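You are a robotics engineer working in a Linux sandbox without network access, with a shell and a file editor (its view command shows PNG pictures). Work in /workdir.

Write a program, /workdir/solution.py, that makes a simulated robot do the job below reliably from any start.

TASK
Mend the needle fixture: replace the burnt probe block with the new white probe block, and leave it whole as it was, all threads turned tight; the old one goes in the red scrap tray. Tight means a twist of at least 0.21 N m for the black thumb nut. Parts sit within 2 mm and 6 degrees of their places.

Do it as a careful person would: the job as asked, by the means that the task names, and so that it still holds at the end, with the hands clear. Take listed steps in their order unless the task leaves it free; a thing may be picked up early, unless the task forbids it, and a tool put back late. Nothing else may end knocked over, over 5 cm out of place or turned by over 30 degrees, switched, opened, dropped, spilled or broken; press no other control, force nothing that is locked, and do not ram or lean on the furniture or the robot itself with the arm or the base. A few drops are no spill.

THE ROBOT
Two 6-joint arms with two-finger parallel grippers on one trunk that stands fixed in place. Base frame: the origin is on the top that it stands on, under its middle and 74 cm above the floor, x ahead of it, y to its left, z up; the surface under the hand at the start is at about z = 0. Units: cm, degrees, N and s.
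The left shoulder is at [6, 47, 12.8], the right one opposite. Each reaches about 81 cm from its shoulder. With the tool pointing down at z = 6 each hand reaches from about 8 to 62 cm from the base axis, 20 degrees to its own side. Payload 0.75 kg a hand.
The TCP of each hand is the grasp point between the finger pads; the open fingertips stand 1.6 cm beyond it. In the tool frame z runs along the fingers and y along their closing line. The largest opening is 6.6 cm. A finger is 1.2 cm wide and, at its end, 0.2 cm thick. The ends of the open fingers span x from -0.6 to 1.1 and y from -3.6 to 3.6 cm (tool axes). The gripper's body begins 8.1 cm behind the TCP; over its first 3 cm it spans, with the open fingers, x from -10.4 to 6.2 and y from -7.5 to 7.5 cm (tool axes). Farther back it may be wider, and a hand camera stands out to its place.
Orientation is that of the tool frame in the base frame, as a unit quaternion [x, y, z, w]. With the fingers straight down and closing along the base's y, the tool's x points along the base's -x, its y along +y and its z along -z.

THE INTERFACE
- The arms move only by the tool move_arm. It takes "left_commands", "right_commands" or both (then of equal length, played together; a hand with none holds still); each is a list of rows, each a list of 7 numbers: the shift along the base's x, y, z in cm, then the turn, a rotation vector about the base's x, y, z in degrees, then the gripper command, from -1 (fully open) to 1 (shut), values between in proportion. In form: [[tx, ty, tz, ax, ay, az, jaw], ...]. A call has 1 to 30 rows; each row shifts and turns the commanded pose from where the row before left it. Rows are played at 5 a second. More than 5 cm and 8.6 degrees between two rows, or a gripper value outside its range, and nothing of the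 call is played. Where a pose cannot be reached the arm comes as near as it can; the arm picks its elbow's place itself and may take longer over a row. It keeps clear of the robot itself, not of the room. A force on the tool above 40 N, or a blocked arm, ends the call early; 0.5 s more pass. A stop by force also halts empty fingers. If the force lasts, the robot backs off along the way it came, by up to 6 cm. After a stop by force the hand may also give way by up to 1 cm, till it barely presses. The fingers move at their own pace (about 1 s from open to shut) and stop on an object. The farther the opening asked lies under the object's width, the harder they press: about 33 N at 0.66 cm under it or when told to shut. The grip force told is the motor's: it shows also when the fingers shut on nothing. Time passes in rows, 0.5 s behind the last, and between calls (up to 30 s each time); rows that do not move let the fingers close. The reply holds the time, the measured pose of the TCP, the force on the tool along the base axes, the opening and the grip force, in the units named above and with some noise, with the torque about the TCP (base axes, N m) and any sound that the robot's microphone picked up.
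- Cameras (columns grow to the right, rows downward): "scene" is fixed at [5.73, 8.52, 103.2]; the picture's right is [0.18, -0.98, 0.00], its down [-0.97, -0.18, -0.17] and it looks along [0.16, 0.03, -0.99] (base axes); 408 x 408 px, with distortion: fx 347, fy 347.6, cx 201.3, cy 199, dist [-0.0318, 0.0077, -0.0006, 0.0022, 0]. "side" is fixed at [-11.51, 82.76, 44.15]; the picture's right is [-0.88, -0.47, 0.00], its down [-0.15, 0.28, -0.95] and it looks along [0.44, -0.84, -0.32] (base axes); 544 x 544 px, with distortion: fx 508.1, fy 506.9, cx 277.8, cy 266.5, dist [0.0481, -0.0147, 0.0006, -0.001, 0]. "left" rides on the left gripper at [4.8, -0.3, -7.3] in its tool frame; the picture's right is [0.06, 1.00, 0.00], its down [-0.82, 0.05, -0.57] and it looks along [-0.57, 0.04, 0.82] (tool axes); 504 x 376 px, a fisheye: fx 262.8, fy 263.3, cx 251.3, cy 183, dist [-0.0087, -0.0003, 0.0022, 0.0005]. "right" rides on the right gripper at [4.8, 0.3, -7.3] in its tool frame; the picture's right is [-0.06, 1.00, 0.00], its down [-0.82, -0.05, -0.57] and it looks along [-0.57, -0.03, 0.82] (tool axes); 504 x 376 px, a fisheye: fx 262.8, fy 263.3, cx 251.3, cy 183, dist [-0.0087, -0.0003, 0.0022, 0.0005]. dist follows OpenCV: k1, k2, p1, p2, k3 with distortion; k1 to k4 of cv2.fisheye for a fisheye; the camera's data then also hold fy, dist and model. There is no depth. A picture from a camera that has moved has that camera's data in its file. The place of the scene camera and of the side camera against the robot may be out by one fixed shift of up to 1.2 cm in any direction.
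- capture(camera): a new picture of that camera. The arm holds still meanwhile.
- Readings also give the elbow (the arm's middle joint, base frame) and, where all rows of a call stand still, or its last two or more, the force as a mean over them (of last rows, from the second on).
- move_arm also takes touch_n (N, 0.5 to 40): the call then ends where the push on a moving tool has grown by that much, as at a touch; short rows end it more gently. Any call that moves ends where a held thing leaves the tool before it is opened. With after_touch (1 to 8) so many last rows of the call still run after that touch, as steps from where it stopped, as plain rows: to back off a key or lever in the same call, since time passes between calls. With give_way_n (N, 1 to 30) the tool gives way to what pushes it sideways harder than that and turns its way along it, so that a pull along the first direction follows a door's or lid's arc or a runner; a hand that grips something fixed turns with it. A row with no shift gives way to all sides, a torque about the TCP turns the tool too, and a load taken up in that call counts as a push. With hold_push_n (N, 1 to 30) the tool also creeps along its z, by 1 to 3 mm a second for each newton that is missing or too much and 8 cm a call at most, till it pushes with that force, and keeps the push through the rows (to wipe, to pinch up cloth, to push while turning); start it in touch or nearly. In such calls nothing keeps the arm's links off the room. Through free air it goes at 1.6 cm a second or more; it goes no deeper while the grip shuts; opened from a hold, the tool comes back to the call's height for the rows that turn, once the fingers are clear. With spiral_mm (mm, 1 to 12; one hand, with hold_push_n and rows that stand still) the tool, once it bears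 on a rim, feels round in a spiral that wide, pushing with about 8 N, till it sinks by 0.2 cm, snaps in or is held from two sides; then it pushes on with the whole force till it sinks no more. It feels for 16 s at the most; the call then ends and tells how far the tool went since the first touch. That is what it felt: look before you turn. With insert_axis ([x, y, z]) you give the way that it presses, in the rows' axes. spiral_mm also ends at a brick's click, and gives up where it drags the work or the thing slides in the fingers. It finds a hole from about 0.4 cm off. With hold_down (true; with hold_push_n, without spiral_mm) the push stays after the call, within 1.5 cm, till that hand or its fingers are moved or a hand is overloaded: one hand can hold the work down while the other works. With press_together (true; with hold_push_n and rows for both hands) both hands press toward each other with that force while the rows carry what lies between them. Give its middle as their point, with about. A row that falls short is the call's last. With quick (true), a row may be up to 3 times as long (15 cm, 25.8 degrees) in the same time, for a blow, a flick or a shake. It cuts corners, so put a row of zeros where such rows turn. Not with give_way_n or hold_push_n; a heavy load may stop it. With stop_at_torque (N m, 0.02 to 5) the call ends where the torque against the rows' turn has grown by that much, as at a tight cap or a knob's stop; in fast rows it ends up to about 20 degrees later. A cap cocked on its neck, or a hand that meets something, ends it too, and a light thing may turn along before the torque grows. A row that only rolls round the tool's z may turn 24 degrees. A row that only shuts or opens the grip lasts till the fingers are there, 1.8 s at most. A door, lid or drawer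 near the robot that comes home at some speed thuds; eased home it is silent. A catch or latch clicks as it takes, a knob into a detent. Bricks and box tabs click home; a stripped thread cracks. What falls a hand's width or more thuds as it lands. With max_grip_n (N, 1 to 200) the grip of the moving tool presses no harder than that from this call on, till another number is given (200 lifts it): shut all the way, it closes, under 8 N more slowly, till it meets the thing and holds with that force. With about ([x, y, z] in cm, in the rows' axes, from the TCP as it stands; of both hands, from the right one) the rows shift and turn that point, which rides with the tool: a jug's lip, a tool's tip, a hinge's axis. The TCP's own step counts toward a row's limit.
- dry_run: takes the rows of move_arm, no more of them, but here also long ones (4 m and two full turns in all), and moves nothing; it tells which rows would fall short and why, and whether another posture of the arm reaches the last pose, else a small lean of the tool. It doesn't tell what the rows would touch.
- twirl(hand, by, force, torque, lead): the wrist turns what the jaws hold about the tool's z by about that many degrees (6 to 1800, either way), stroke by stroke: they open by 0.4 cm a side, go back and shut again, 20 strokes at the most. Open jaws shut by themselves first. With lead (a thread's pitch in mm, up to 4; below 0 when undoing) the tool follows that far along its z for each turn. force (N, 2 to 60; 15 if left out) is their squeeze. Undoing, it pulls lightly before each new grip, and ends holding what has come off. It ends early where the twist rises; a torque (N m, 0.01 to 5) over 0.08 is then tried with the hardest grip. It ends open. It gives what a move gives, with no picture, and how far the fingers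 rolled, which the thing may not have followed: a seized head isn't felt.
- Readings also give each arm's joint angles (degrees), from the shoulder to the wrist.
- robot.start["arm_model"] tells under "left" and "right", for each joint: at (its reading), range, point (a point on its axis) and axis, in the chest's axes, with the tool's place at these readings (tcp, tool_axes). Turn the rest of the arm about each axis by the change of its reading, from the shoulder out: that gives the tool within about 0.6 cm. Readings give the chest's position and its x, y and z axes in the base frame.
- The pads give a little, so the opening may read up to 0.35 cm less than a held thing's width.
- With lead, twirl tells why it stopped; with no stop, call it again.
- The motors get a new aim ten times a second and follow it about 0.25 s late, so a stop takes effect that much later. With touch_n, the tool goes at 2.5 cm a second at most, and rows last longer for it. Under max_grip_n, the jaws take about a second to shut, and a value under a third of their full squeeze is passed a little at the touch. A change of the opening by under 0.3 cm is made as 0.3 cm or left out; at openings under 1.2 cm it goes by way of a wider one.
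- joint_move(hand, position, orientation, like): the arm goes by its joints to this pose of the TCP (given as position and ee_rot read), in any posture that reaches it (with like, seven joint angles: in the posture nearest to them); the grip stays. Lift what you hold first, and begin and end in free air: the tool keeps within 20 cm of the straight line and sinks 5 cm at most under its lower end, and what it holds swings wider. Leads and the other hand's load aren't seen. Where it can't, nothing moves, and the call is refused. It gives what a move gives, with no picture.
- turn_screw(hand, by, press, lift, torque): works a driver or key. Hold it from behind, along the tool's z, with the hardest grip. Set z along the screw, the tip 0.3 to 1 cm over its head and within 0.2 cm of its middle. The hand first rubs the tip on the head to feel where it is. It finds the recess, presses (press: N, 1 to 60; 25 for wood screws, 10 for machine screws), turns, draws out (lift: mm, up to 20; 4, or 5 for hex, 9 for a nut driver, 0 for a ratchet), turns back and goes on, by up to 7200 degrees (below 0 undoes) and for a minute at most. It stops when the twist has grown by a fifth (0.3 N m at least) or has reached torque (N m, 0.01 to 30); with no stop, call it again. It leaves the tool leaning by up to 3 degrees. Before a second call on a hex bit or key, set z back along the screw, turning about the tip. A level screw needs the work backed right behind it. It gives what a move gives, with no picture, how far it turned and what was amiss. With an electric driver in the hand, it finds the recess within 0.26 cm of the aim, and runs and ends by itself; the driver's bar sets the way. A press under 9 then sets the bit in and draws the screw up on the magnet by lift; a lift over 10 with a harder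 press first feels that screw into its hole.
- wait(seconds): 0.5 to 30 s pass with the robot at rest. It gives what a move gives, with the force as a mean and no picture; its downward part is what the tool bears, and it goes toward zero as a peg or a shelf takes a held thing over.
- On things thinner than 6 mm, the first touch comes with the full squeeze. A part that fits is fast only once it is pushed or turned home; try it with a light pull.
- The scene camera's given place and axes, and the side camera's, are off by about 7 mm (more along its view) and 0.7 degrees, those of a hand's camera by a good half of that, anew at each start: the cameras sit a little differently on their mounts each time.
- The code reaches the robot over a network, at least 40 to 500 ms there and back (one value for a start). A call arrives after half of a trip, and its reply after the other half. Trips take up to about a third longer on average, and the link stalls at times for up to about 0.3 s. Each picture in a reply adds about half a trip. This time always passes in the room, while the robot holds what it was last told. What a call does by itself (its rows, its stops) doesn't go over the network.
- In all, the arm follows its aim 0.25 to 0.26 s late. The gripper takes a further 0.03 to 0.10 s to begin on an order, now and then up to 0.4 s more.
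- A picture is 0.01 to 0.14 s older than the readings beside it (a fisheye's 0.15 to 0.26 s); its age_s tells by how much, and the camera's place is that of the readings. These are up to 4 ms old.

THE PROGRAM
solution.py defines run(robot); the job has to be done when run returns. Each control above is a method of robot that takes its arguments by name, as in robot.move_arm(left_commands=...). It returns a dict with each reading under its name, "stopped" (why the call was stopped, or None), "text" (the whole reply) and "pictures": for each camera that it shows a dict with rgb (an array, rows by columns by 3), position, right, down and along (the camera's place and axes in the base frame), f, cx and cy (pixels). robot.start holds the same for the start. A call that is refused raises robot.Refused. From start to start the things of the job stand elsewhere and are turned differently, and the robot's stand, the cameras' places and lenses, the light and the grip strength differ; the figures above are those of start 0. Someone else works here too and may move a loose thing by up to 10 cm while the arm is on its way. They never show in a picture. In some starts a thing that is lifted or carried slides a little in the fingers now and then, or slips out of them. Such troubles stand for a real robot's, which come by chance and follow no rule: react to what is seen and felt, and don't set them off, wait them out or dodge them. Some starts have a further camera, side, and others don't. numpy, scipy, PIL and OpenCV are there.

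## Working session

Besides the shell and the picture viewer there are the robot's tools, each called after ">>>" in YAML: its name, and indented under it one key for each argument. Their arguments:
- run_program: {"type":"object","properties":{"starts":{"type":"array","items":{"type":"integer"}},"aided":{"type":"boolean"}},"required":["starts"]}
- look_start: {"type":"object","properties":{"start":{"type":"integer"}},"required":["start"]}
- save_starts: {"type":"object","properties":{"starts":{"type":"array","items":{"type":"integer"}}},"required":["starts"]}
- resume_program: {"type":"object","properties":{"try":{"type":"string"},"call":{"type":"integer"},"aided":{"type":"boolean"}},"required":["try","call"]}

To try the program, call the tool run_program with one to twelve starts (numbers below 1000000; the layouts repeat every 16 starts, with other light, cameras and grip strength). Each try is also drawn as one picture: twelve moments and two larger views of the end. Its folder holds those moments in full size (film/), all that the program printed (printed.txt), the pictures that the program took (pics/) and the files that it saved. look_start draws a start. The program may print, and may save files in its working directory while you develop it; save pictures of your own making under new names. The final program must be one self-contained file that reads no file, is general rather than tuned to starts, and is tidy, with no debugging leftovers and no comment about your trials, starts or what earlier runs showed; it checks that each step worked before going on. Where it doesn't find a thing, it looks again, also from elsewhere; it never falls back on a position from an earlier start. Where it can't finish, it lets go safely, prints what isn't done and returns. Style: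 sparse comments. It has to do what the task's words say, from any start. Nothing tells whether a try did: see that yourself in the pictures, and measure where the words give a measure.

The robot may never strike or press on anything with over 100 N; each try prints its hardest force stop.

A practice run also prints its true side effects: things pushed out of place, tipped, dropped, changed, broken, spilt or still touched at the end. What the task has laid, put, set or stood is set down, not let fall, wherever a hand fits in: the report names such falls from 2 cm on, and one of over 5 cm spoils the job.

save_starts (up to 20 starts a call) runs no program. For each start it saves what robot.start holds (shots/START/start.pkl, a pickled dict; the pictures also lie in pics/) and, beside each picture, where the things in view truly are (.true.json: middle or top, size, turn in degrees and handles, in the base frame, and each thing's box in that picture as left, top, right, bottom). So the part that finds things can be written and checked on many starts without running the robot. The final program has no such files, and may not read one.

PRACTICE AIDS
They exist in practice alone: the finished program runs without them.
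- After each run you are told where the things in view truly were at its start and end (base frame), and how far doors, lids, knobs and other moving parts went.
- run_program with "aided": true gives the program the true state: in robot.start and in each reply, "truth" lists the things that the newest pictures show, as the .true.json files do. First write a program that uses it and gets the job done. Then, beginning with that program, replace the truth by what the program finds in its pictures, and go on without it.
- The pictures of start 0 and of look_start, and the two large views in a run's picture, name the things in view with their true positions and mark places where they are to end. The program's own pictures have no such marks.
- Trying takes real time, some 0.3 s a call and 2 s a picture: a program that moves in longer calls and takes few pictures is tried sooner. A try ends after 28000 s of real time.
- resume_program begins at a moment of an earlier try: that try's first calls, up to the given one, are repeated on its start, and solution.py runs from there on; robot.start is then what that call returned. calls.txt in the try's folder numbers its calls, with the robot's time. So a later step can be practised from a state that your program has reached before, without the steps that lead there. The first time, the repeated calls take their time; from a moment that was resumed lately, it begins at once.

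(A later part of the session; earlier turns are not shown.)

>>> run_program:
  starts: [0,1,3,4,5,6]
  aided: true

```text
start 0: the program ran to its end; ended at 692 s after 408 calls; force stops 0; side effects: none; picture: runs/020_start0/film.png
truly, at the start (base frame, cm): needle fixture middle [28.0, 20.5, 3.5], turned -90.0 degrees; blue probe block middle [27.7, 25.5, 3.9], turned -90.0 degrees; white probe block middle [20.7, 0.4, 2.1], turned -17.0 degrees; yellow probe block middle [27.7, 15.5, 3.9], turned -90.0 degrees; green guide plate middle [27.7, 20.5, 4.3], turned -90.0 degrees; black thumb nut middle [27.7, 29.3, 6.4], turned -90.0 degrees; black thumb nut middle [27.7, 11.7, 6.4], turned -90.0 degrees; burnt probe block middle [27.7, 20.5, 3.9], turned -90.0 degrees; red scrap tray top [21.9, -22.4, 0.4], turned -136.0 degrees; fixture leaflet middle [51.0, 3.0, 13.3], turned -94.0 degrees; red scrap tray middle [21.9, -22.4, 1.4], turned -136.0 degrees; needle bin middle [58.5, 57.0, 3.0], turned -90.0 degrees
truly, at the end (base frame, cm): needle fixture middle [27.6, 20.6, 3.5], turned -92.0 degrees; blue probe block middle [27.4, 25.6, 3.9], turned -92.0 degrees; white probe block middle [27.3, 20.6, 3.9], turned -92.0 degrees; yellow probe block middle [27.1, 15.6, 3.9], turned -92.0 degrees; green guide plate middle [27.2, 20.6, 4.3], turned -92.0 degrees; black thumb nut middle [27.6, 29.4, 6.4], turned -180.0 degrees; black thumb nut middle [26.9, 11.8, 6.4], turned -44.0 degrees; burnt probe block middle [19.7, -24.9, 2.5], turned -137.0 degrees; red scrap tray top [21.9, -22.4, 0.4], turned -136.0 degrees; red scrap tray middle [21.9, -22.4, 1.4], turned -136.0 degrees; needle bin middle [58.5, 57.0, 3.0], turned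 -90.0 degrees
/0
[374 622] see 274 0.95 [-0.    0.01 -0.01 -0.07 -0.03 -0.  ] [ 27.41  20.38   0.02 -87.65   0.07] [0.01 0.01 0.02]
[374 622] seated 57 0.84 [-0.06  0.03  0.36 -0.   -0.01  0.  ]
[375 624] centre [-0.07  0.06  0.14  0.03  0.03  0.37] [0.14 0.83 0.49 0.07 0.34 0.06]
[376 628] turned False [0.7 0.2 2.9] 0.04 2.84 -160.06
      truth needl[28.0, 20.5, 3.5]-90/0 white[27.7, 20.5, 3.9]-90/0 green[27.7, 20.4, 4.3]-90/0 black[27.6, 29.3, 6.4]-177/0 black[27.7, 11.7, 6.7]151/0 burnt[19.7, -24.9, 2.5]-137/0
[380 633] see 270 0.96 [-0.01  0.01  0.01 -0.07 -0.04 -0.  ] [ 27.54  20.41  -0.   -88.39   0.08] [0.01 0.01 0.02]
[380 633] seated 54 0.79 [-0.    0.04  0.33 -0.   -0.   -0.  ]
[383 637] centre [ 0.01 -0.03 -0.22  0.03  0.02 -0.02] [0.14 0.83 0.5  0.07 0.33 0.06]
[384 642] turned False [ 0.2 -1.7 -4.9] 0.01 2.87 -159.60
      truth needl[27.9, 20.5, 3.5]-90/0 white[27.6, 20.5, 3.9]-91/0 green[27.5, 20.5, 4.3]-91/0 black[27.6, 29.3, 6.4]-178/0 black[27.5, 11.7, 6.6]-169/0 burnt[19.7, -24.9, 2.5]-137/0
[388 648] see 271 0.95 [-0.01  0.01  0.01 -0.06 -0.05 -0.  ] [ 27.28  20.4   -0.   -88.47   0.07] [0.01 0.01 0.02]
[388 648] seated 52 0.76 [-0.02  0.03  0.18 -0.   -0.   -0.  ]
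[391 652] centre [-0.15  0.12 -0.15  0.39  0.46 -0.28] [0.14 0.84 0.48 0.07 0.3  0.06]
[393 663] turned False [-1.9  0.8 -5.9] 0.01 2.87 -159.86
      truth needl[27.6, 20.6, 3.5]-92/0 white[27.3, 20.6, 3.9]-92/0 green[27.2, 20.6, 4.3]-92/0 black[27.6, 29.4, 6.4]-180/0 black[26.9, 11.8, 6.5]-124/0 burnt[19.7, -24.9, 2.5]-137/0
[397 668] see 274 0.96 [-0.01 -0.03  0.03  0.18 -0.05  0.  ] [ 27.12  20.5   -0.06 -90.55   0.18] [0.01 0.01 0.02]
[397 668] seated 52 0.76 [-0.01  0.02  0.09 -0.   -0.   -0.  ]
[398 669] centre [-0.04  0.03  0.12  0.22  0.03  0.09] [0.13 0.84 0.49 0.05 0.34 0.08]
[399 677] turned True [-0.9 -1.2  3.4] -0.15 2.81 -102.76
[400 678] turned False [ 0.4 -0.9 -0.2] 0.20 2.81 -105.56
[401 680] turned False [ 1.4 -2.8  1.5] 0.34 2.81 -110.56
[402 681] turned False [0.7 0.1 1.6] 0.38 2.81 -115.28
[403 682] turned False [ 0. -2.  0.] 0.50 2.81 -119.74
      truth needl[27.6, 20.6, 3.5]-92/0 white[27.3, 20.6, 3.9]-92/0 green[27.2, 20.6, 4.3]-92/0 black[27.6, 29.4, 6.4]-180/0 black[26.9, 11.8, 6.4]-44/0 burnt[19.7, -24.9, 2.5]-137/0
[407 687] see 237 0.94 [-0.01 -0.01  0.07  0.08 -0.08  0.  ] [ 27.11  20.58  -0.08 -90.95   0.11] [0.01 0.01 0.02]
[407 687] seated 58 0.85 [-0.01  0.02 -0.03 -0.    0.   -0.  ]
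nut tightened to 0.50 N m as read
MARK 10 call 407
[408 692] ALL DONE

start 1: the program ran to its end; ended at 731 s after 387 calls; force stops 0; side effects: none; picture: runs/020_start1/film.png
truly, at the start (base frame, cm): needle fixture middle [35.0, 8.2, 3.5], turned -101.0 degrees; blue probe block middle [35.5, 13.2, 3.9], turned -101.0 degrees; white probe block middle [13.5, -23.6, 2.1], turned -180.0 degrees; yellow probe block middle [33.7, 3.4, 3.9], turned -101.0 degrees; green guide plate middle [34.6, 8.3, 4.3], turned -101.0 degrees; black thumb nut middle [36.2, 16.9, 6.4], turned -101.0 degrees; black thumb nut middle [33.0, -0.4, 6.4], turned -101.0 degrees; burnt probe block middle [34.6, 8.3, 3.9], turned -101.0 degrees; red scrap tray top [17.7, -8.1, 0.4], turned -162.0 degrees; fixture leaflet middle [59.4, -4.6, 13.3], turned -90.0 degrees; red scrap tray middle [17.7, -8.1, 1.4], turned -162.0 degrees
truly, at the end (base frame, cm): needle fixture middle [34.8, 8.2, 3.5], turned -101.0 degrees; blue probe block middle [35.5, 13.2, 3.9], turned -101.0 degrees; white probe block middle [34.5, 8.3, 3.9], turned 79.0 degrees; yellow probe block middle [33.5, 3.4, 3.9], turned -101.0 degrees; green guide plate middle [34.4, 8.2, 4.3], turned -101.0 degrees; black thumb nut middle [36.2, 16.9, 6.4], turned 71.0 degrees; black thumb nut middle [32.7, -0.4, 6.4], turned -11.0 degrees; burnt probe block middle [17.5, -8.4, 2.5], turned -71.0 degrees; red scrap tray top [17.7, -8.1, 0.4], turned -162.0 degrees; needle bin middle [63.5, 52.0, 3.0], turned -90.0 degrees; red scrap tray middle [17.7, -8.1, 1.4], turned -162.0 degrees
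0 burnt[17.5, -8.4, 2.5]-71/0
[355 659] see 126 1.00 [ 0.01 -0.   -0.02  0.02  0.06 -0.  ] [  34.52    8.5     0.01 -100.49    0.06] [0.02 0.02 0.03]
[355 659] seated 64 0.94 [0.03 0.01 0.38 0.   0.   0.  ]
[357 662] centre [ 0.05 -0.06 -0.03 -0.16 -0.1   0.06] [0.14 1.21 0.28 0.15 0.12 0.18]
[358 666] turned False [0.6 2.3 6.8] 0.03 2.81 158.86
      truth needl[35.0, 8.2, 3.5]-101/0 white[34.6, 8.3, 3.9]79/0 green[34.6, 8.3, 4.3]-100/0 black[36.2, 16.9, 6.4]72/0 black[33.0, -0.4, 6.7]-175/0 burnt[17.5, -8.4, 2.5]-71/0
[362 673] see 124 1.00 [ 0.02 -0.   -0.02  0.    0.09  0.  ] [  34.52    8.49    0.02 -100.52    0.09] [0.02 0.02 0.03]
[362 673] seated 64 0.94 [0.03 0.01 0.28 0.   0.   0.  ]
[364 676] centre [-0.02  0.07  0.04 -0.1   0.06 -0.21] [0.15 1.22 0.37 0.16 0.18 0.18]
[365 681] turned False [3.7 6.1 1.1] -0.02 2.88 158.73
      truth needl[34.8, 8.2, 3.5]-101/0 white[34.5, 8.3, 3.9]79/0 green[34.4, 8.2, 4.3]-101/0 black[36.2, 16.9, 6.4]71/0 black[32.7, -0.4, 6.6]-133/0 burnt[17.5, -8.4, 2.5]-71/0
[369 686] see 123 1.00 [ 0.01 -0.    0.    0.02  0.09  0.  ] [  34.36    8.43   -0.   -101.41    0.08] [0.02 0.02 0.03]
[369 686] seated 57 0.84 [0.01 0.02 0.18 0.   0.   0.  ]
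[370 688] centre [ 0.07 -0.02  0.21  0.06 -0.01  0.19] [0.14 1.23 0.4  0.16 0.21 0.17]
[372 697] turned False [-0.6  0.4  2.9] 0.03 2.84 158.81
      truth needl[34.8, 8.2, 3.5]-101/0 white[34.5, 8.3, 3.9]79/0 green[34.4, 8.2, 4.3]-101/0 black[36.2, 16.9, 6.4]71/0 black[32.7, -0.4, 6.5]-92/0 burnt[17.5, -8.4, 2.5]-71/0
[376 703] see 122 1.00 [ 0.01 -0.01 -0.04  0.03  0.09 -0.  ] [  34.42    8.42    0.04 -101.73    0.09] [0.02 0.02 0.03]
[376 703] seated 57 0.84 [ 0.01  0.03  0.07 -0.    0.    0.  ]
[377 705] centre [-0.06  0.    0.03  0.23 -0.19  0.04] [0.15 1.24 0.41 0.16 0.2  0.18]
[378 712] turned True [ 0.2  0.8 -0.5] -0.17 2.81 100.82
[379 713] turned False [0.3 0.6 5. ] 0.20 2.81 103.50
[380 714] turned False [ 0.4 -0.3  2.5] 0.30 2.81 108.24
[381 716] turned False [0.4 1.5 3. ] 0.36 2.81 112.97
[382 717] turned False [-2.  -4.9 -1.1] 0.45 2.81 117.74
      truth needl[34.8, 8.2, 3.5]-101/0 white[34.5, 8.3, 3.9]79/0 green[34.4, 8.2, 4.3]-101/0 black[36.2, 16.9, 6.4]71/0 black[32.7, -0.4, 6.4]-10/0 burnt[17.5, -8.4, 2.5]-71/0
[386 723] see 132 1.00 [ 0.02 -0.   -0.05  0.02  0.08 -0.  ] [  34.35    8.47    0.05 -101.22    0.08] [0.02 0.02 0.03]
[386 723] seated 63 0.93 [ 0.02  0.02 -0.03 -0.    0.    0.  ]
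nut tightened to 0.45 N m as read
MARK 10 call 386
[387 731] ALL DONE

start 3: the program ran to its end; ended at 757 s after 467 calls; force stops 0; side effects: none; picture: runs/020_start3/film.png
truly, at the start (base frame, cm): needle fixture middle [30.1, 7.6, 3.5], turned -97.0 degrees; blue probe block middle [30.3, 12.6, 3.9], turned -97.0 degrees; white probe block middle [17.9, -17.5, 2.1], turned -36.0 degrees; yellow probe block middle [29.1, 2.6, 3.9], turned -97.0 degrees; green guide plate middle [29.7, 7.6, 4.3], turned -97.0 degrees; black thumb nut middle [30.8, 16.3, 6.4], turned -97.0 degrees; black thumb nut middle [28.7, -1.1, 6.4], turned -97.0 degrees; burnt probe block middle [29.7, 7.6, 3.9], turned -97.0 degrees; red scrap tray top [3.0, -12.2, 0.4], turned -2.0 degrees; fixture leaflet middle [51.0, 1.0, 13.3], turned -97.0 degrees; red scrap tray middle [3.0, -12.2, 1.4], turned -2.0 degrees
truly, at the end (base frame, cm): needle fixture middle [29.9, 7.4, 3.5], turned -98.0 degrees; blue probe block middle [30.2, 12.4, 3.9], turned -98.0 degrees; white probe block middle [29.6, 7.4, 3.9], turned -98.0 degrees; yellow probe block middle [28.9, 2.5, 3.9], turned -98.0 degrees; green guide plate middle [29.6, 7.5, 4.3], turned -97.0 degrees; black thumb nut middle [30.7, 16.1, 6.4], turned 71.0 degrees; black thumb nut middle [28.4, -1.3, 6.4], turned -2.0 degrees; burnt probe block middle [6.2, -13.6, 2.5], turned 19.0 degrees; red scrap tray top [3.0, -12.2, 0.4], turned -2.0 degrees; needle bin middle [58.5, 47.0, 3.0], turned -90.0 degrees; red scrap tray middle [3.0, -12.2, 1.4], turned -2.0 degrees
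[28.4, -1.3, 6.8]150/0 burnt[6.2, -13.6, 2.5]19/0
[436 690] see 122 1.00 [ 0.03  0.03  0.   -0.16  0.19  0.  ] [ 30.38   7.98   0.02 -97.13   0.23] [0.02 0.02 0.03]
[436 690] seated 60 0.88 [ 0.08  0.01  0.29  0.    0.   -0.  ]
[437 692] centre [-0.02 -0.02  0.21  0.36 -0.13  0.16] [0.13 1.16 0.33 0.08 0.13 0.27]
[438 696] turned False [-0.1 -3.2  3.5] 0.03 2.82 158.79
      truth needl[29.9, 7.4, 3.5]-98/0 white[29.6, 7.4, 3.9]-98/0 green[29.6, 7.5, 4.3]-97/0 black[30.7, 16.1, 6.4]71/0 black[28.4, -1.3, 6.7]-169/0 burnt[6.2, -13.6, 2.5]19/0
[442 701] see 119 1.00 [ 0.03  0.03 -0.01 -0.19  0.18  0.  ] [ 30.45   7.94   0.04 -97.61   0.25] [0.02 0.02 0.03]
[442 701] seated 56 0.82 [ 0.07  0.01  0.19  0.    0.   -0.  ]
[443 702] centre [-0.1  -0.03 -0.15  0.18 -0.04 -0.03] [0.14 1.2  0.25 0.07 0.07 0.27]
[445 711] turned False [1.3 2.1 3.9] 0.02 2.88 159.32
      truth needl[29.9, 7.4, 3.5]-98/0 white[29.6, 7.4, 3.9]-98/0 green[29.6, 7.5, 4.3]-97/0 black[30.7, 16.1, 6.4]71/0 black[28.4, -1.3, 6.6]-127/0 burnt[6.2, -13.6, 2.5]19/0
[449 716] see 118 1.00 [ 0.03  0.04 -0.01 -0.23  0.18  0.  ] [ 30.46   7.93   0.05 -97.56   0.27] [0.02 0.02 0.03]
[449 716] seated 53 0.78 [0.06 0.01 0.09 0.   0.   0.  ]
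[450 718] centre [-0.1   0.02  0.11  0.22 -0.14  0.27] [0.13 1.24 0.22 0.07 0.07 0.27]
[452 726] turned False [ 0.3 -2.8  1.8] 0.04 2.85 158.93
      truth needl[29.9, 7.4, 3.5]-98/0 white[29.6, 7.4, 3.9]-98/0 green[29.6, 7.5, 4.3]-97/0 black[30.7, 16.1, 6.4]71/0 black[28.4, -1.3, 6.5]-84/0 burnt[6.2, -13.6, 2.5]19/0
[456 731] see 118 1.00 [ 0.02  0.04 -0.05 -0.23  0.15  0.  ] [ 30.33   7.9    0.08 -97.19   0.26] [0.02 0.02 0.03]
[456 731] seated 49 0.72 [ 0.05  0.01 -0.02 -0.    0.   -0.  ]
[457 732] centre [-0.05  0.04  0.22  0.24  0.11  0.25] [0.13 1.24 0.26 0.07 0.08 0.27]
[458 740] turned True [-0.9 -1.9 -3.2] -0.11 2.83 100.06
[459 741] turned False [-0.6 -3.3 -0.9] 0.20 2.83 103.03
[460 742] turned False [1.3 2.6 0.9] 0.27 2.83 107.95
[461 743] turned False [1.1 3.2 4.4] 0.33 2.83 112.95
[462 744] turned False [ 1.3  1.4 -0.6] 0.45 2.83 117.50
      truth needl[29.9, 7.4, 3.5]-98/0 white[29.6, 7.4, 3.9]-98/0 green[29.6, 7.5, 4.3]-97/0 black[30.7, 16.1, 6.4]71/0 black[28.4, -1.3, 6.4]-1/0 burnt[6.2, -13.6, 2.5]19/0
[466 750] see 132 1.00 [ 0.04  0.06  0.06 -0.31  0.19  0.  ] [ 30.46   7.93  -0.02 -97.2    0.34] [0.02 0.02 0.03]
[466 750] seated 52 0.76 [ 0.07 -0.02 -0.15  0.    0.    0.  ]
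nut tightened to 0.45 N m as read
MARK 10 call 466
[467 757] ALL DONE

start 4: the program ran to its end; ended at 1132 s after 643 calls; force stops 0; side effects: none; picture: runs/020_start4/film.png
truly, at the start (base frame, cm): needle fixture middle [33.9, 5.7, 3.5], turned -92.0 degrees; blue probe block middle [33.8, 10.7, 3.9], turned -92.0 degrees; white probe block middle [26.6, -15.9, 2.1], turned -54.0 degrees; yellow probe block middle [33.4, 0.8, 3.9], turned -92.0 degrees; green guide plate middle [33.6, 5.8, 4.3], turned -92.0 degrees; black thumb nut middle [34.0, 14.5, 6.4], turned -92.0 degrees; black thumb nut middle [33.2, -3.0, 6.4], turned -92.0 degrees; burnt probe block middle [33.6, 5.8, 3.9], turned -92.0 degrees; red scrap tray top [19.1, -2.9, 0.4], turned 69.0 degrees; fixture leaflet middle [53.8, 6.8, 13.3], turned -88.0 degrees; red scrap tray middle [19.1, -2.9, 1.4], turned 69.0 degrees
truly, at the end (base frame, cm): needle fixture middle [33.7, 5.7, 3.5], turned -93.0 degrees; blue probe block middle [33.6, 10.7, 3.9], turned -93.0 degrees; white probe block middle [33.3, 5.8, 3.9], turned 87.0 degrees; yellow probe block middle [33.1, 0.7, 3.9], turned -93.0 degrees; green guide plate middle [33.3, 5.8, 4.3], turned -93.0 degrees; black thumb nut middle [33.8, 14.5, 6.4], turned 112.0 degrees; black thumb nut middle [32.9, -3.0, 6.4], turned -151.0 degrees; burnt probe block middle [20.4, 0.3, 2.5], turned 156.0 degrees; red scrap tray top [19.1, -2.8, 0.4], turned 69.0 degrees; needle bin middle [63.5, 47.0, 3.0], turned -90.0 degrees; red scrap tray middle [19.1, -2.8, 1.4], turned 69.0 degrees
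nt[20.4, 0.3, 2.5]156/0
[612 1065] see 134 0.99 [ 0.    0.   -0.01 -0.    0.02  0.  ] [ 33.11   5.98   0.01 -90.02   0.02] [0.02 0.02 0.04]
[612 1065] seated 60 0.88 [ 0.05 -0.03  0.27  0.    0.   -0.  ]
[613 1066] centre [ 0.   -0.11  0.   -0.07  0.07 -0.01] [0.11 1.31 0.35 0.05 0.2  0.06]
[614 1070] turned False [1.1 1.8 9.6] 0.00 2.85 158.51
      truth needl[33.7, 5.7, 3.5]-93/0 white[33.3, 5.8, 3.9]87/0 green[33.3, 5.8, 4.3]-93/0 black[33.8, 14.5, 6.4]112/0 black[32.9, -3.0, 6.7]40/0 burnt[20.4, 0.3, 2.5]156/0
[618 1076] see 125 1.00 [ 0.    0.01 -0.   -0.03  0.02  0.  ] [ 33.39   6.02   0.01 -91.98   0.04] [0.02 0.02 0.03]
[618 1076] seated 59 0.87 [ 0.06 -0.02  0.17  0.    0.    0.  ]
[619 1078] centre [-0.01 -0.01 -0.09  0.19  0.03  0.16] [0.11 1.32 0.33 0.05 0.18 0.06]
[621 1086] turned False [1.9 3.2 2.6] 0.03 2.89 158.72
      truth needl[33.7, 5.7, 3.5]-93/0 white[33.3, 5.8, 3.9]87/0 green[33.3, 5.8, 4.3]-93/0 black[33.8, 14.5, 6.4]112/0 black[32.9, -3.0, 6.6]81/0 burnt[20.4, 0.3, 2.5]156/0
[625 1092] see 124 1.00 [ 0.    0.01  0.01 -0.05  0.    0.  ] [ 33.46   6.01  -0.   -92.62   0.04] [0.02 0.02 0.03]
[625 1092] seated 54 0.79 [ 0.05 -0.01  0.06  0.    0.    0.  ]
[626 1093] centre [-0.01 -0.07 -0.1   0.08 -0.02  0.26] [0.11 1.33 0.29 0.05 0.14 0.06]
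[628 1102] turned False [-0.2 -2.6  1.7] 0.00 2.79 158.80
      truth needl[33.7, 5.7, 3.5]-93/0 white[33.3, 5.8, 3.9]87/0 green[33.3, 5.8, 4.3]-93/0 black[33.8, 14.5, 6.4]112/0 black[32.9, -3.1, 6.5]124/0 burnt[20.4, 0.3, 2.5]156/0
[632 1107] see 121 0.97 [-0.    0.01 -0.01 -0.06 -0.02 -0.  ] [ 32.92   6.02   0.02 -89.15   0.07] [0.02 0.02 0.03]
[632 1107] seated 53 0.78 [ 0.04  0.   -0.02 -0.    0.   -0.  ]
[633 1108] centre [ 0.03 -0.06 -0.12 -0.07  0.07  0.05] [0.11 1.32 0.25 0.05 0.1  0.06]
[634 1115] turned True [0.2 1.3 1.9] -0.16 2.87 98.10
[635 1117] turned False [ 0.9  0.  -0.8] 0.23 2.87 101.10
[636 1118] turned False [ 1.  -0.2 -0.8] 0.28 2.87 106.12
[637 1119] turned False [-0.9 -2.7 -0.3] 0.33 2.87 110.62
[638 1120] turned False [-0.3 -1.8 -1.9] 0.44 2.87 115.42
      truth needl[33.7, 5.7, 3.5]-93/0 white[33.3, 5.8, 3.9]87/0 green[33.3, 5.8, 4.3]-93/0 black[33.8, 14.5, 6.4]112/0 black[32.9, -3.0, 6.4]-151/0 burnt[20.4, 0.3, 2.5]156/0
[642 1125] see 138 1.00 [-0.01  0.01 -0.03 -0.04 -0.05 -0.  ] [ 33.47   6.01   0.04 -92.57   0.06] [0.02 0.02 0.03]
[642 1125] seated 49 0.72 [ 0.06 -0.03 -0.18  0.    0.   -0.  ]
nut tightened to 0.44 N m as read
MARK 10 call 642
[643 1132] ALL DONE

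start 5: the program ran to its end; ended at 760 s after 346 calls; force stops 0; side effects: none; picture: runs/020_start5/film.png
truly, at the start (base frame, cm): needle fixture middle [34.2, 1.5, 3.5], turned -98.0 degrees; blue probe block middle [34.5, 6.5, 3.9], turned -98.0 degrees; white probe block middle [32.5, -21.9, 2.1], turned 46.0 degrees; yellow probe block middle [33.1, -3.4, 3.9], turned -98.0 degrees; green guide plate middle [33.8, 1.5, 4.3], turned -98.0 degrees; black thumb nut middle [35.0, 10.3, 6.4], turned -98.0 degrees; black thumb nut middle [32.6, -7.2, 6.4], turned -98.0 degrees; burnt probe block middle [33.8, 1.5, 3.9], turned -98.0 degrees; red scrap tray top [15.9, -15.3, 0.4], turned -125.0 degrees; red scrap tray middle [15.9, -15.3, 1.4], turned -125.0 degrees; fixture leaflet middle [54.7, -8.0, 13.3], turned -89.0 degrees
truly, at the end (base frame, cm): needle fixture middle [34.2, 1.5, 3.5], turned -98.0 degrees; blue probe block middle [34.5, 6.5, 3.9], turned -98.0 degrees; white probe block middle [19.1, -0.5, 2.1], turned 76.0 degrees; yellow probe block middle [33.1, -3.4, 3.9], turned -98.0 degrees; green guide plate middle [33.8, 1.6, 4.3], turned -98.0 degrees; black thumb nut middle [30.5, 23.0, 0.8], turned -91.0 degrees; black thumb nut middle [31.0, -20.1, 0.8], turned -4.0 degrees; burnt probe block middle [33.8, 1.5, 3.9], turned -98.0 degrees; red scrap tray top [15.9, -15.3, 0.4], turned -125.0 degrees; needle bin middle [58.5, 42.0, 3.0], turned -90.0 degrees; red scrap tray middle [15.9, -15.3, 1.4], turned -125.0 degrees
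6 -20.07  -0.72  92.05   0.99]
the guide plate is not to be seen
[248 524] SNAG the guide plate is not to be seen
      truth needl[34.2, 1.5, 3.5]-98/0 white[19.1, -0.5, 2.1]76/0 green[33.8, 1.6, 4.3]-98/0 black[30.5, 23.0, 0.8]-91/0 black[31.0, -20.1, 0.8]-4/0 burnt[33.8, 1.5, 3.9]-98/0
[252 532] loose guide plate 0.26 65 0.14 [ 53.18 -18.36  -0.21  91.74   0.29]
[252 532] loose guide plate 0.26 89 0.32 [ 50.52 -20.19  -0.45  92.52   0.44]
[264 568] loose guide plate 0.27 92 0.22 [ 52.26 -19.59   0.38  92.1    0.62]
[264 568] loose guide plate 0.27 74 0.34 [ 50.75 -25.24   0.43  92.36   0.6 ]
[266 571] loose guide plate 0.26 52 0.18 [ 52.97 -19.39  -0.22  92.19   0.37]
[266 571] loose guide plate 0.26 86 0.30 [ 51.38 -20.57  -0.53  92.59   0.66]
the guide plate is not to be seen
[280 601] SNAG the guide plate is not to be seen
      truth needl[34.2, 1.5, 3.5]-98/0 white[19.1, -0.5, 2.1]76/0 green[33.8, 1.6, 4.3]-98/0 black[30.5, 23.0, 0.8]-91/0 black[31.0, -20.1, 0.8]-4/0 burnt[33.8, 1.5, 3.9]-98/0
[284 609] loose guide plate 0.26 102 0.24 [ 53.34 -19.58   0.22  93.1    0.23]
[284 609] loose guide plate 0.25 97 0.34 [ 51.72 -20.83   0.17  93.06   0.73]
[284 609] loose guide plate 0.25 82 0.30 [ 51.96 -24.36  -0.03  93.28   0.33]
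[298 647] loose guide plate 0.27 89 0.20 [ 53.57 -19.84   0.25  92.54   0.58]
[298 647] loose guide plate 0.27 92 0.32 [ 51.69 -18.3    0.25  93.66   0.24]
[298 647] loose guide plate 0.26 76 0.34 [ 52.15 -26.86   0.42  92.94   0.47]
the guide plate is not to be seen
[312 678] SNAG the guide plate is not to be seen
      truth needl[34.2, 1.5, 3.5]-98/0 white[19.1, -0.5, 2.1]76/0 green[33.8, 1.6, 4.3]-98/0 black[30.5, 23.0, 0.8]-91/0 black[31.0, -20.1, 0.8]-4/0 burnt[33.8, 1.5, 3.9]-98/0
[316 685] loose guide plate 0.28 92 0.21 [ 53.68 -19.94   0.32  92.53   0.48]
[316 685] loose guide plate 0.28 91 0.31 [ 51.79 -18.4    0.37  93.82   0.54]
[316 685] loose guide plate 0.26 74 0.30 [ 52.22 -24.62   0.31  93.87   0.32]
[330 724] loose guide plate 0.29 77 0.18 [ 53.81 -19.81   0.26  91.89   0.51]
[330 724] loose guide plate 0.29 71 0.16 [ 53.78 -19.78   0.29  91.89   0.27]
[330 724] loose guide plate 0.25 60 0.24 [ 52.48 -25.88   0.3   94.06   0.52]
the guide plate is not to be seen
[344 755] SNAG the guide plate is not to be seen
      truth needl[34.2, 1.5, 3.5]-98/0 white[19.1, -0.5, 2.1]76/0 green[33.8, 1.6, 4.3]-98/0 black[30.5, 23.0, 0.8]-91/0 black[31.0, -20.1, 0.8]-4/0 burnt[33.8, 1.5, 3.9]-98/0
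NOT DONE lift the plate off

start 6: the program ran to its end; ended at 728 s after 390 calls; force stops 0; side effects: none; picture: runs/020_start6/film.png
truly, at the start (base frame, cm): needle fixture middle [22.2, 13.4, 3.5], turned -104.0 degrees; blue probe block middle [23.0, 18.3, 3.9], turned -104.0 degrees; white probe block middle [26.6, -12.3, 2.1], turned 66.0 degrees; yellow probe block middle [20.6, 8.6, 3.9], turned -104.0 degrees; green guide plate middle [21.8, 13.5, 4.3], turned -104.0 degrees; black thumb nut middle [23.9, 22.0, 6.4], turned -104.0 degrees; black thumb nut middle [19.8, 4.9, 6.4], turned -104.0 degrees; burnt probe block middle [21.8, 13.5, 3.9], turned -104.0 degrees; red scrap tray top [10.0, -13.9, 0.4], turned 94.0 degrees; fixture leaflet middle [46.1, -9.8, 13.3], turned -78.0 degrees; red scrap tray middle [10.0, -13.9, 1.4], turned 94.0 degrees
truly, at the end (base frame, cm): needle fixture middle [22.2, 13.4, 3.5], turned -104.0 degrees; blue probe block middle [23.0, 18.3, 3.9], turned -104.0 degrees; white probe block middle [21.8, 13.5, 3.9], turned 76.0 degrees; yellow probe block middle [20.6, 8.6, 3.9], turned -104.0 degrees; green guide plate middle [21.8, 13.5, 4.3], turned -104.0 degrees; black thumb nut middle [23.9, 22.0, 6.4], turned -171.0 degrees; black thumb nut middle [19.7, 4.9, 6.4], turned -105.0 degrees; burnt probe block middle [10.0, -14.0, 2.5], turned -176.0 degrees; red scrap tray top [10.0, -13.8, 0.4], turned 94.0 degrees; needle bin middle [58.5, 47.0, 3.0], turned -90.0 degrees; fixture leaflet middle [46.1, -9.8, 13.3], turned -78.0 degrees; red scrap tray middle [10.0, -13.8, 1.4], turned 94.0 degrees
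.98 [ 0.02 -0.02  0.    0.11  0.11 -0.  ] [  22.56   13.4    -0.01 -103.95    0.16] [0.01 0.01 0.02]
[361 668] seated 62 0.91 [-0.02  0.05  0.42 -0.   -0.01  0.  ]
[362 670] centre [-0.04  0.03  0.11  0.04  0.2   0.19] [0.15 0.99 0.5  0.08 0.34 0.27]
[363 674] turned False [ 1.7  1.4 -0.1] 0.05 2.83 -159.13
      truth needl[22.2, 13.4, 3.5]-104/0 white[21.8, 13.5, 3.9]76/0 green[21.8, 13.5, 4.3]-104/0 black[23.9, 22.0, 6.4]-171/0 black[19.7, 4.9, 6.7]87/0 burnt[10.0, -14.0, 2.5]-176/0
[367 680] see 240 0.98 [ 0.02 -0.01  0.    0.08  0.1  -0.  ] [  22.53   13.39   -0.01 -103.83    0.13] [0.01 0.01 0.02]
[367 680] seated 60 0.88 [-0.02  0.04  0.28 -0.   -0.    0.  ]
[368 681] centre [0.03 0.03 0.1  0.04 0.04 0.2 ] [0.15 0.98 0.5  0.08 0.34 0.26]
[369 686] turned False [-1.4  1.7  2.9] 0.04 2.90 -158.97
      truth needl[22.2, 13.4, 3.5]-104/0 white[21.8, 13.5, 3.9]76/0 green[21.8, 13.5, 4.3]-104/0 black[23.9, 22.0, 6.4]-171/0 black[19.7, 4.9, 6.6]128/0 burnt[10.0, -14.0, 2.5]-176/0
[373 691] see 238 0.97 [ 0.02 -0.02 -0.01  0.11  0.1  -0.  ] [  22.56   13.4    -0.   -103.83    0.15] [0.01 0.01 0.02]
[373 691] seated 56 0.82 [-0.01  0.04  0.2  -0.   -0.    0.  ]
[374 693] centre [-0.06 -0.03  0.16 -0.04 -0.04  0.03] [0.14 0.99 0.5  0.08 0.34 0.26]
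[375 697] turned False [0.3 3.4 3.6] 0.04 2.82 -159.19
      truth needl[22.2, 13.4, 3.5]-104/0 white[21.8, 13.5, 3.9]76/0 green[21.8, 13.5, 4.3]-104/0 black[23.9, 22.0, 6.4]-171/0 black[19.7, 4.9, 6.5]172/0 burnt[10.0, -14.0, 2.5]-176/0
[379 703] see 232 0.97 [ 0.02 -0.01 -0.03  0.08  0.09 -0.  ] [  22.56   13.43    0.02 -103.89    0.12] [0.01 0.01 0.02]
[379 703] seated 55 0.81 [-0.01  0.05  0.09 -0.   -0.    0.  ]
[380 705] centre [-0.02 -0.07 -0.02  0.05  0.21  0.36] [0.14 0.98 0.5  0.08 0.34 0.26]
[381 712] turned True [-0.4  0.4 -5.6] -0.15 2.86 -98.84
[382 713] turned False [-0.5  2.7 -4.7] 0.25 2.86 -101.90
[383 715] turned False [-0.7  2.8 -4.5] 0.31 2.86 -106.28
[384 716] turned False [-0.4  2.  -3.7] 0.35 2.86 -111.34
[385 718] turned False [ 0.6  1.5 -5. ] 0.47 2.86 -116.08
      truth needl[22.2, 13.4, 3.5]-104/0 white[21.8, 13.5, 3.9]76/0 green[21.8, 13.5, 4.3]-104/0 black[23.9, 22.0, 6.4]-171/0 black[19.7, 4.9, 6.4]-105/0 burnt[10.0, -14.0, 2.5]-176/0
[389 723] see 240 0.97 [ 0.01 -0.02 -0.03  0.09  0.07 -0.  ] [  22.53   13.4     0.01 -103.78    0.11] [0.01 0.01 0.03]
[389 723] seated 64 0.94 [-0.01  0.04 -0.01 -0.   -0.   -0.  ]
nut tightened to 0.47 N m as read
MARK 10 call 389
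[390 728] ALL DONE
```

```bash
cd /workdir; ls runs | tail -8; grep -n "SNAG\|MARK" runs/020_start*/printed.txt | cut -c1-220; wc -l dev/*.py
```

```text
018_start2
019_start2
020_start0
020_start1
020_start3
020_start4
020_start5
020_start6
runs/020_start0/printed.txt:9:MARK 1 call 12
runs/020_start0/printed.txt:11:MARK 2 call 12
runs/020_start0/printed.txt:55:MARK 3 call 68
runs/020_start0/printed.txt:90:[115 233] SNAG the nut is not to be seen on its stud
runs/020_start0/printed.txt:110:MARK 4 call 142
runs/020_start0/printed.txt:127:MARK 5 call 169
runs/020_start0/printed.txt:150:MARK 6 call 213
runs/020_start0/printed.txt:174:MARK 7 call 243
runs/020_start0/printed.txt:193:MARK 8 call 270
runs/020_start0/printed.txt:247:MARK 9 call 336
runs/020_start0/printed.txt:299:MARK 10 call 407
runs/020_start1/printed.txt:9:MARK 1 call 12
runs/020_start1/printed.txt:20:MARK 2 call 32
runs/020_start1/printed.txt:64:MARK 3 call 87
runs/020_start1/printed.txt:109:MARK 4 call 149
runs/020_start1/printed.txt:126:MARK 5 call 176
runs/020_start1/printed.txt:142:MARK 6 call 201
runs/020_start1/printed.txt:163:MARK 7 call 227
runs/020_start1/printed.txt:182:MARK 8 call 256
runs/020_start1/printed.txt:234:MARK 9 call 320
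runs/020_start1/printed.txt:287:MARK 10 call 386
runs/020_start3/printed.txt:9:MARK 1 call 12
runs/020_start3/printed.txt:22:MARK 2 call 34
runs/020_start3/printed.txt:66:MARK 3 call 90
runs/020_start3/printed.txt:115:MARK 4 call 158
runs/020_start3/printed.txt:133:MARK 5 call 183
runs/020_start3/printed.txt:164:[227 387] SNAG the hand did not come to rest over the tray
runs/020_start3/printed.txt:175:[237 397] SNAG the hand did not come to rest over the tray
runs/020_start3/printed.txt:187:[247 406] SNAG the hand did not come to rest over the tray
runs/020_start3/printed.txt:198:[257 416] SNAG the hand did not come to rest over the tray
runs/020_start3/printed.txt:211:MARK 6 call 273
runs/020_start3/printed.txt:235:MARK 7 call 304
runs/020_start3/printed.txt:254:MARK 8 call 333
runs/020_start3/printed.txt:306:MARK 9 call 397
runs/020_start3/printed.txt:360:MARK 10 call 466
runs/020_start4/printed.txt:9:MARK 1 call 12
runs/020_start4/printed.txt:20:MARK 2 call 33
runs/020_start4/printed.txt:60:MARK 3 call 88
runs/020_start4/printed.txt:131:[188 362] SNAG the nut does not come undone
runs/020_start4/printed.txt:202:[287 552] SNAG the nut does not come undone
runs/020_start4/printed.txt:279:MARK 4 call 398
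runs/020_start4/printed.txt:296:MARK 5 call 427
runs/020_start4/printed.txt:311:MARK 6 call 451
runs/020_start4/printed.txt:331:MARK 7 call 475
runs/020_start4/printed.txt:359:MARK 8 call 504
runs/020_start4/printed.txt:410:MARK 9 call 570
runs/020_start4/printed.txt:468:MARK 10 call 642
runs/020_start5/printed.txt:9:MARK 1 call 12
runs/020_start5/printed.txt:20:MARK 2 call 33
runs/020_start5/printed.txt:64:MARK 3 call 95
runs/020_start5/printed.txt:132:MARK 4 call 189
runs/020_start5/printed.txt:143:[208 445] SNAG stopped in row 4 (left hand): the held thing left the tool; the commanded pose is now the measured one
runs/020_start5/printed.txt:151:[217 456] SNAG the fixture was not in sight
runs/020_start5/printed.txt:162:[248 524] SNAG the guide plate is not to be seen
runs/020_start5/printed.txt:171:[280 601] SNAG the guide plate is not to be seen
runs/020_start5/printed.txt:180:[312 678] SNAG the guide plate is not to be seen
runs/020_start5/printed.txt:189:[344 755] SNAG the guide plate is not to be seen
runs/020_start6/printed.txt:9:MARK 1 call 12
runs/020_start6/printed.txt:21:MARK 2 call 35
runs/020_start6/printed.txt:65:MARK 3 call 92
runs/020_start6/printed.txt:109:MARK 4 call 146
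runs/020_start6/printed.txt:126:MARK 5 call 170
runs/020_start6/printed.txt:151:MARK 6 call 211
runs/020_start6/printed.txt:172:MARK 7 call 236
runs/020_start6/printed.txt:190:MARK 8 call 262
runs/020_start6/printed.txt:241:MARK 9 call 324
runs/020_start6/printed.txt:293:MARK 10 call 389
    17 dev/an1.py
   207 dev/arm.py
    32 dev/base.py
    57 dev/dbg.py
    27 dev/dims2.py
    29 dev/e1.py
    61 dev/e10.py
    58 dev/e2.py
    41 dev/e3.py
    28 dev/e4.py
    48 dev/e5.py
    24 dev/e6.py
    31 dev/e7.py
    28 dev/e8.py
    64 dev/e9.py
    16 dev/ex.py
   117 dev/find.py
    25 dev/fing.py
    71 dev/fing2.py
    44 dev/fixba.py
   760 dev/job.py
    84 dev/kin.py
    25 dev/main.py
    11 dev/off.py
    91 dev/parts.py
    31 dev/replay.py
    10 dev/sub.py
    21 dev/t.py
   234 dev/vis.py
  2292 total
```

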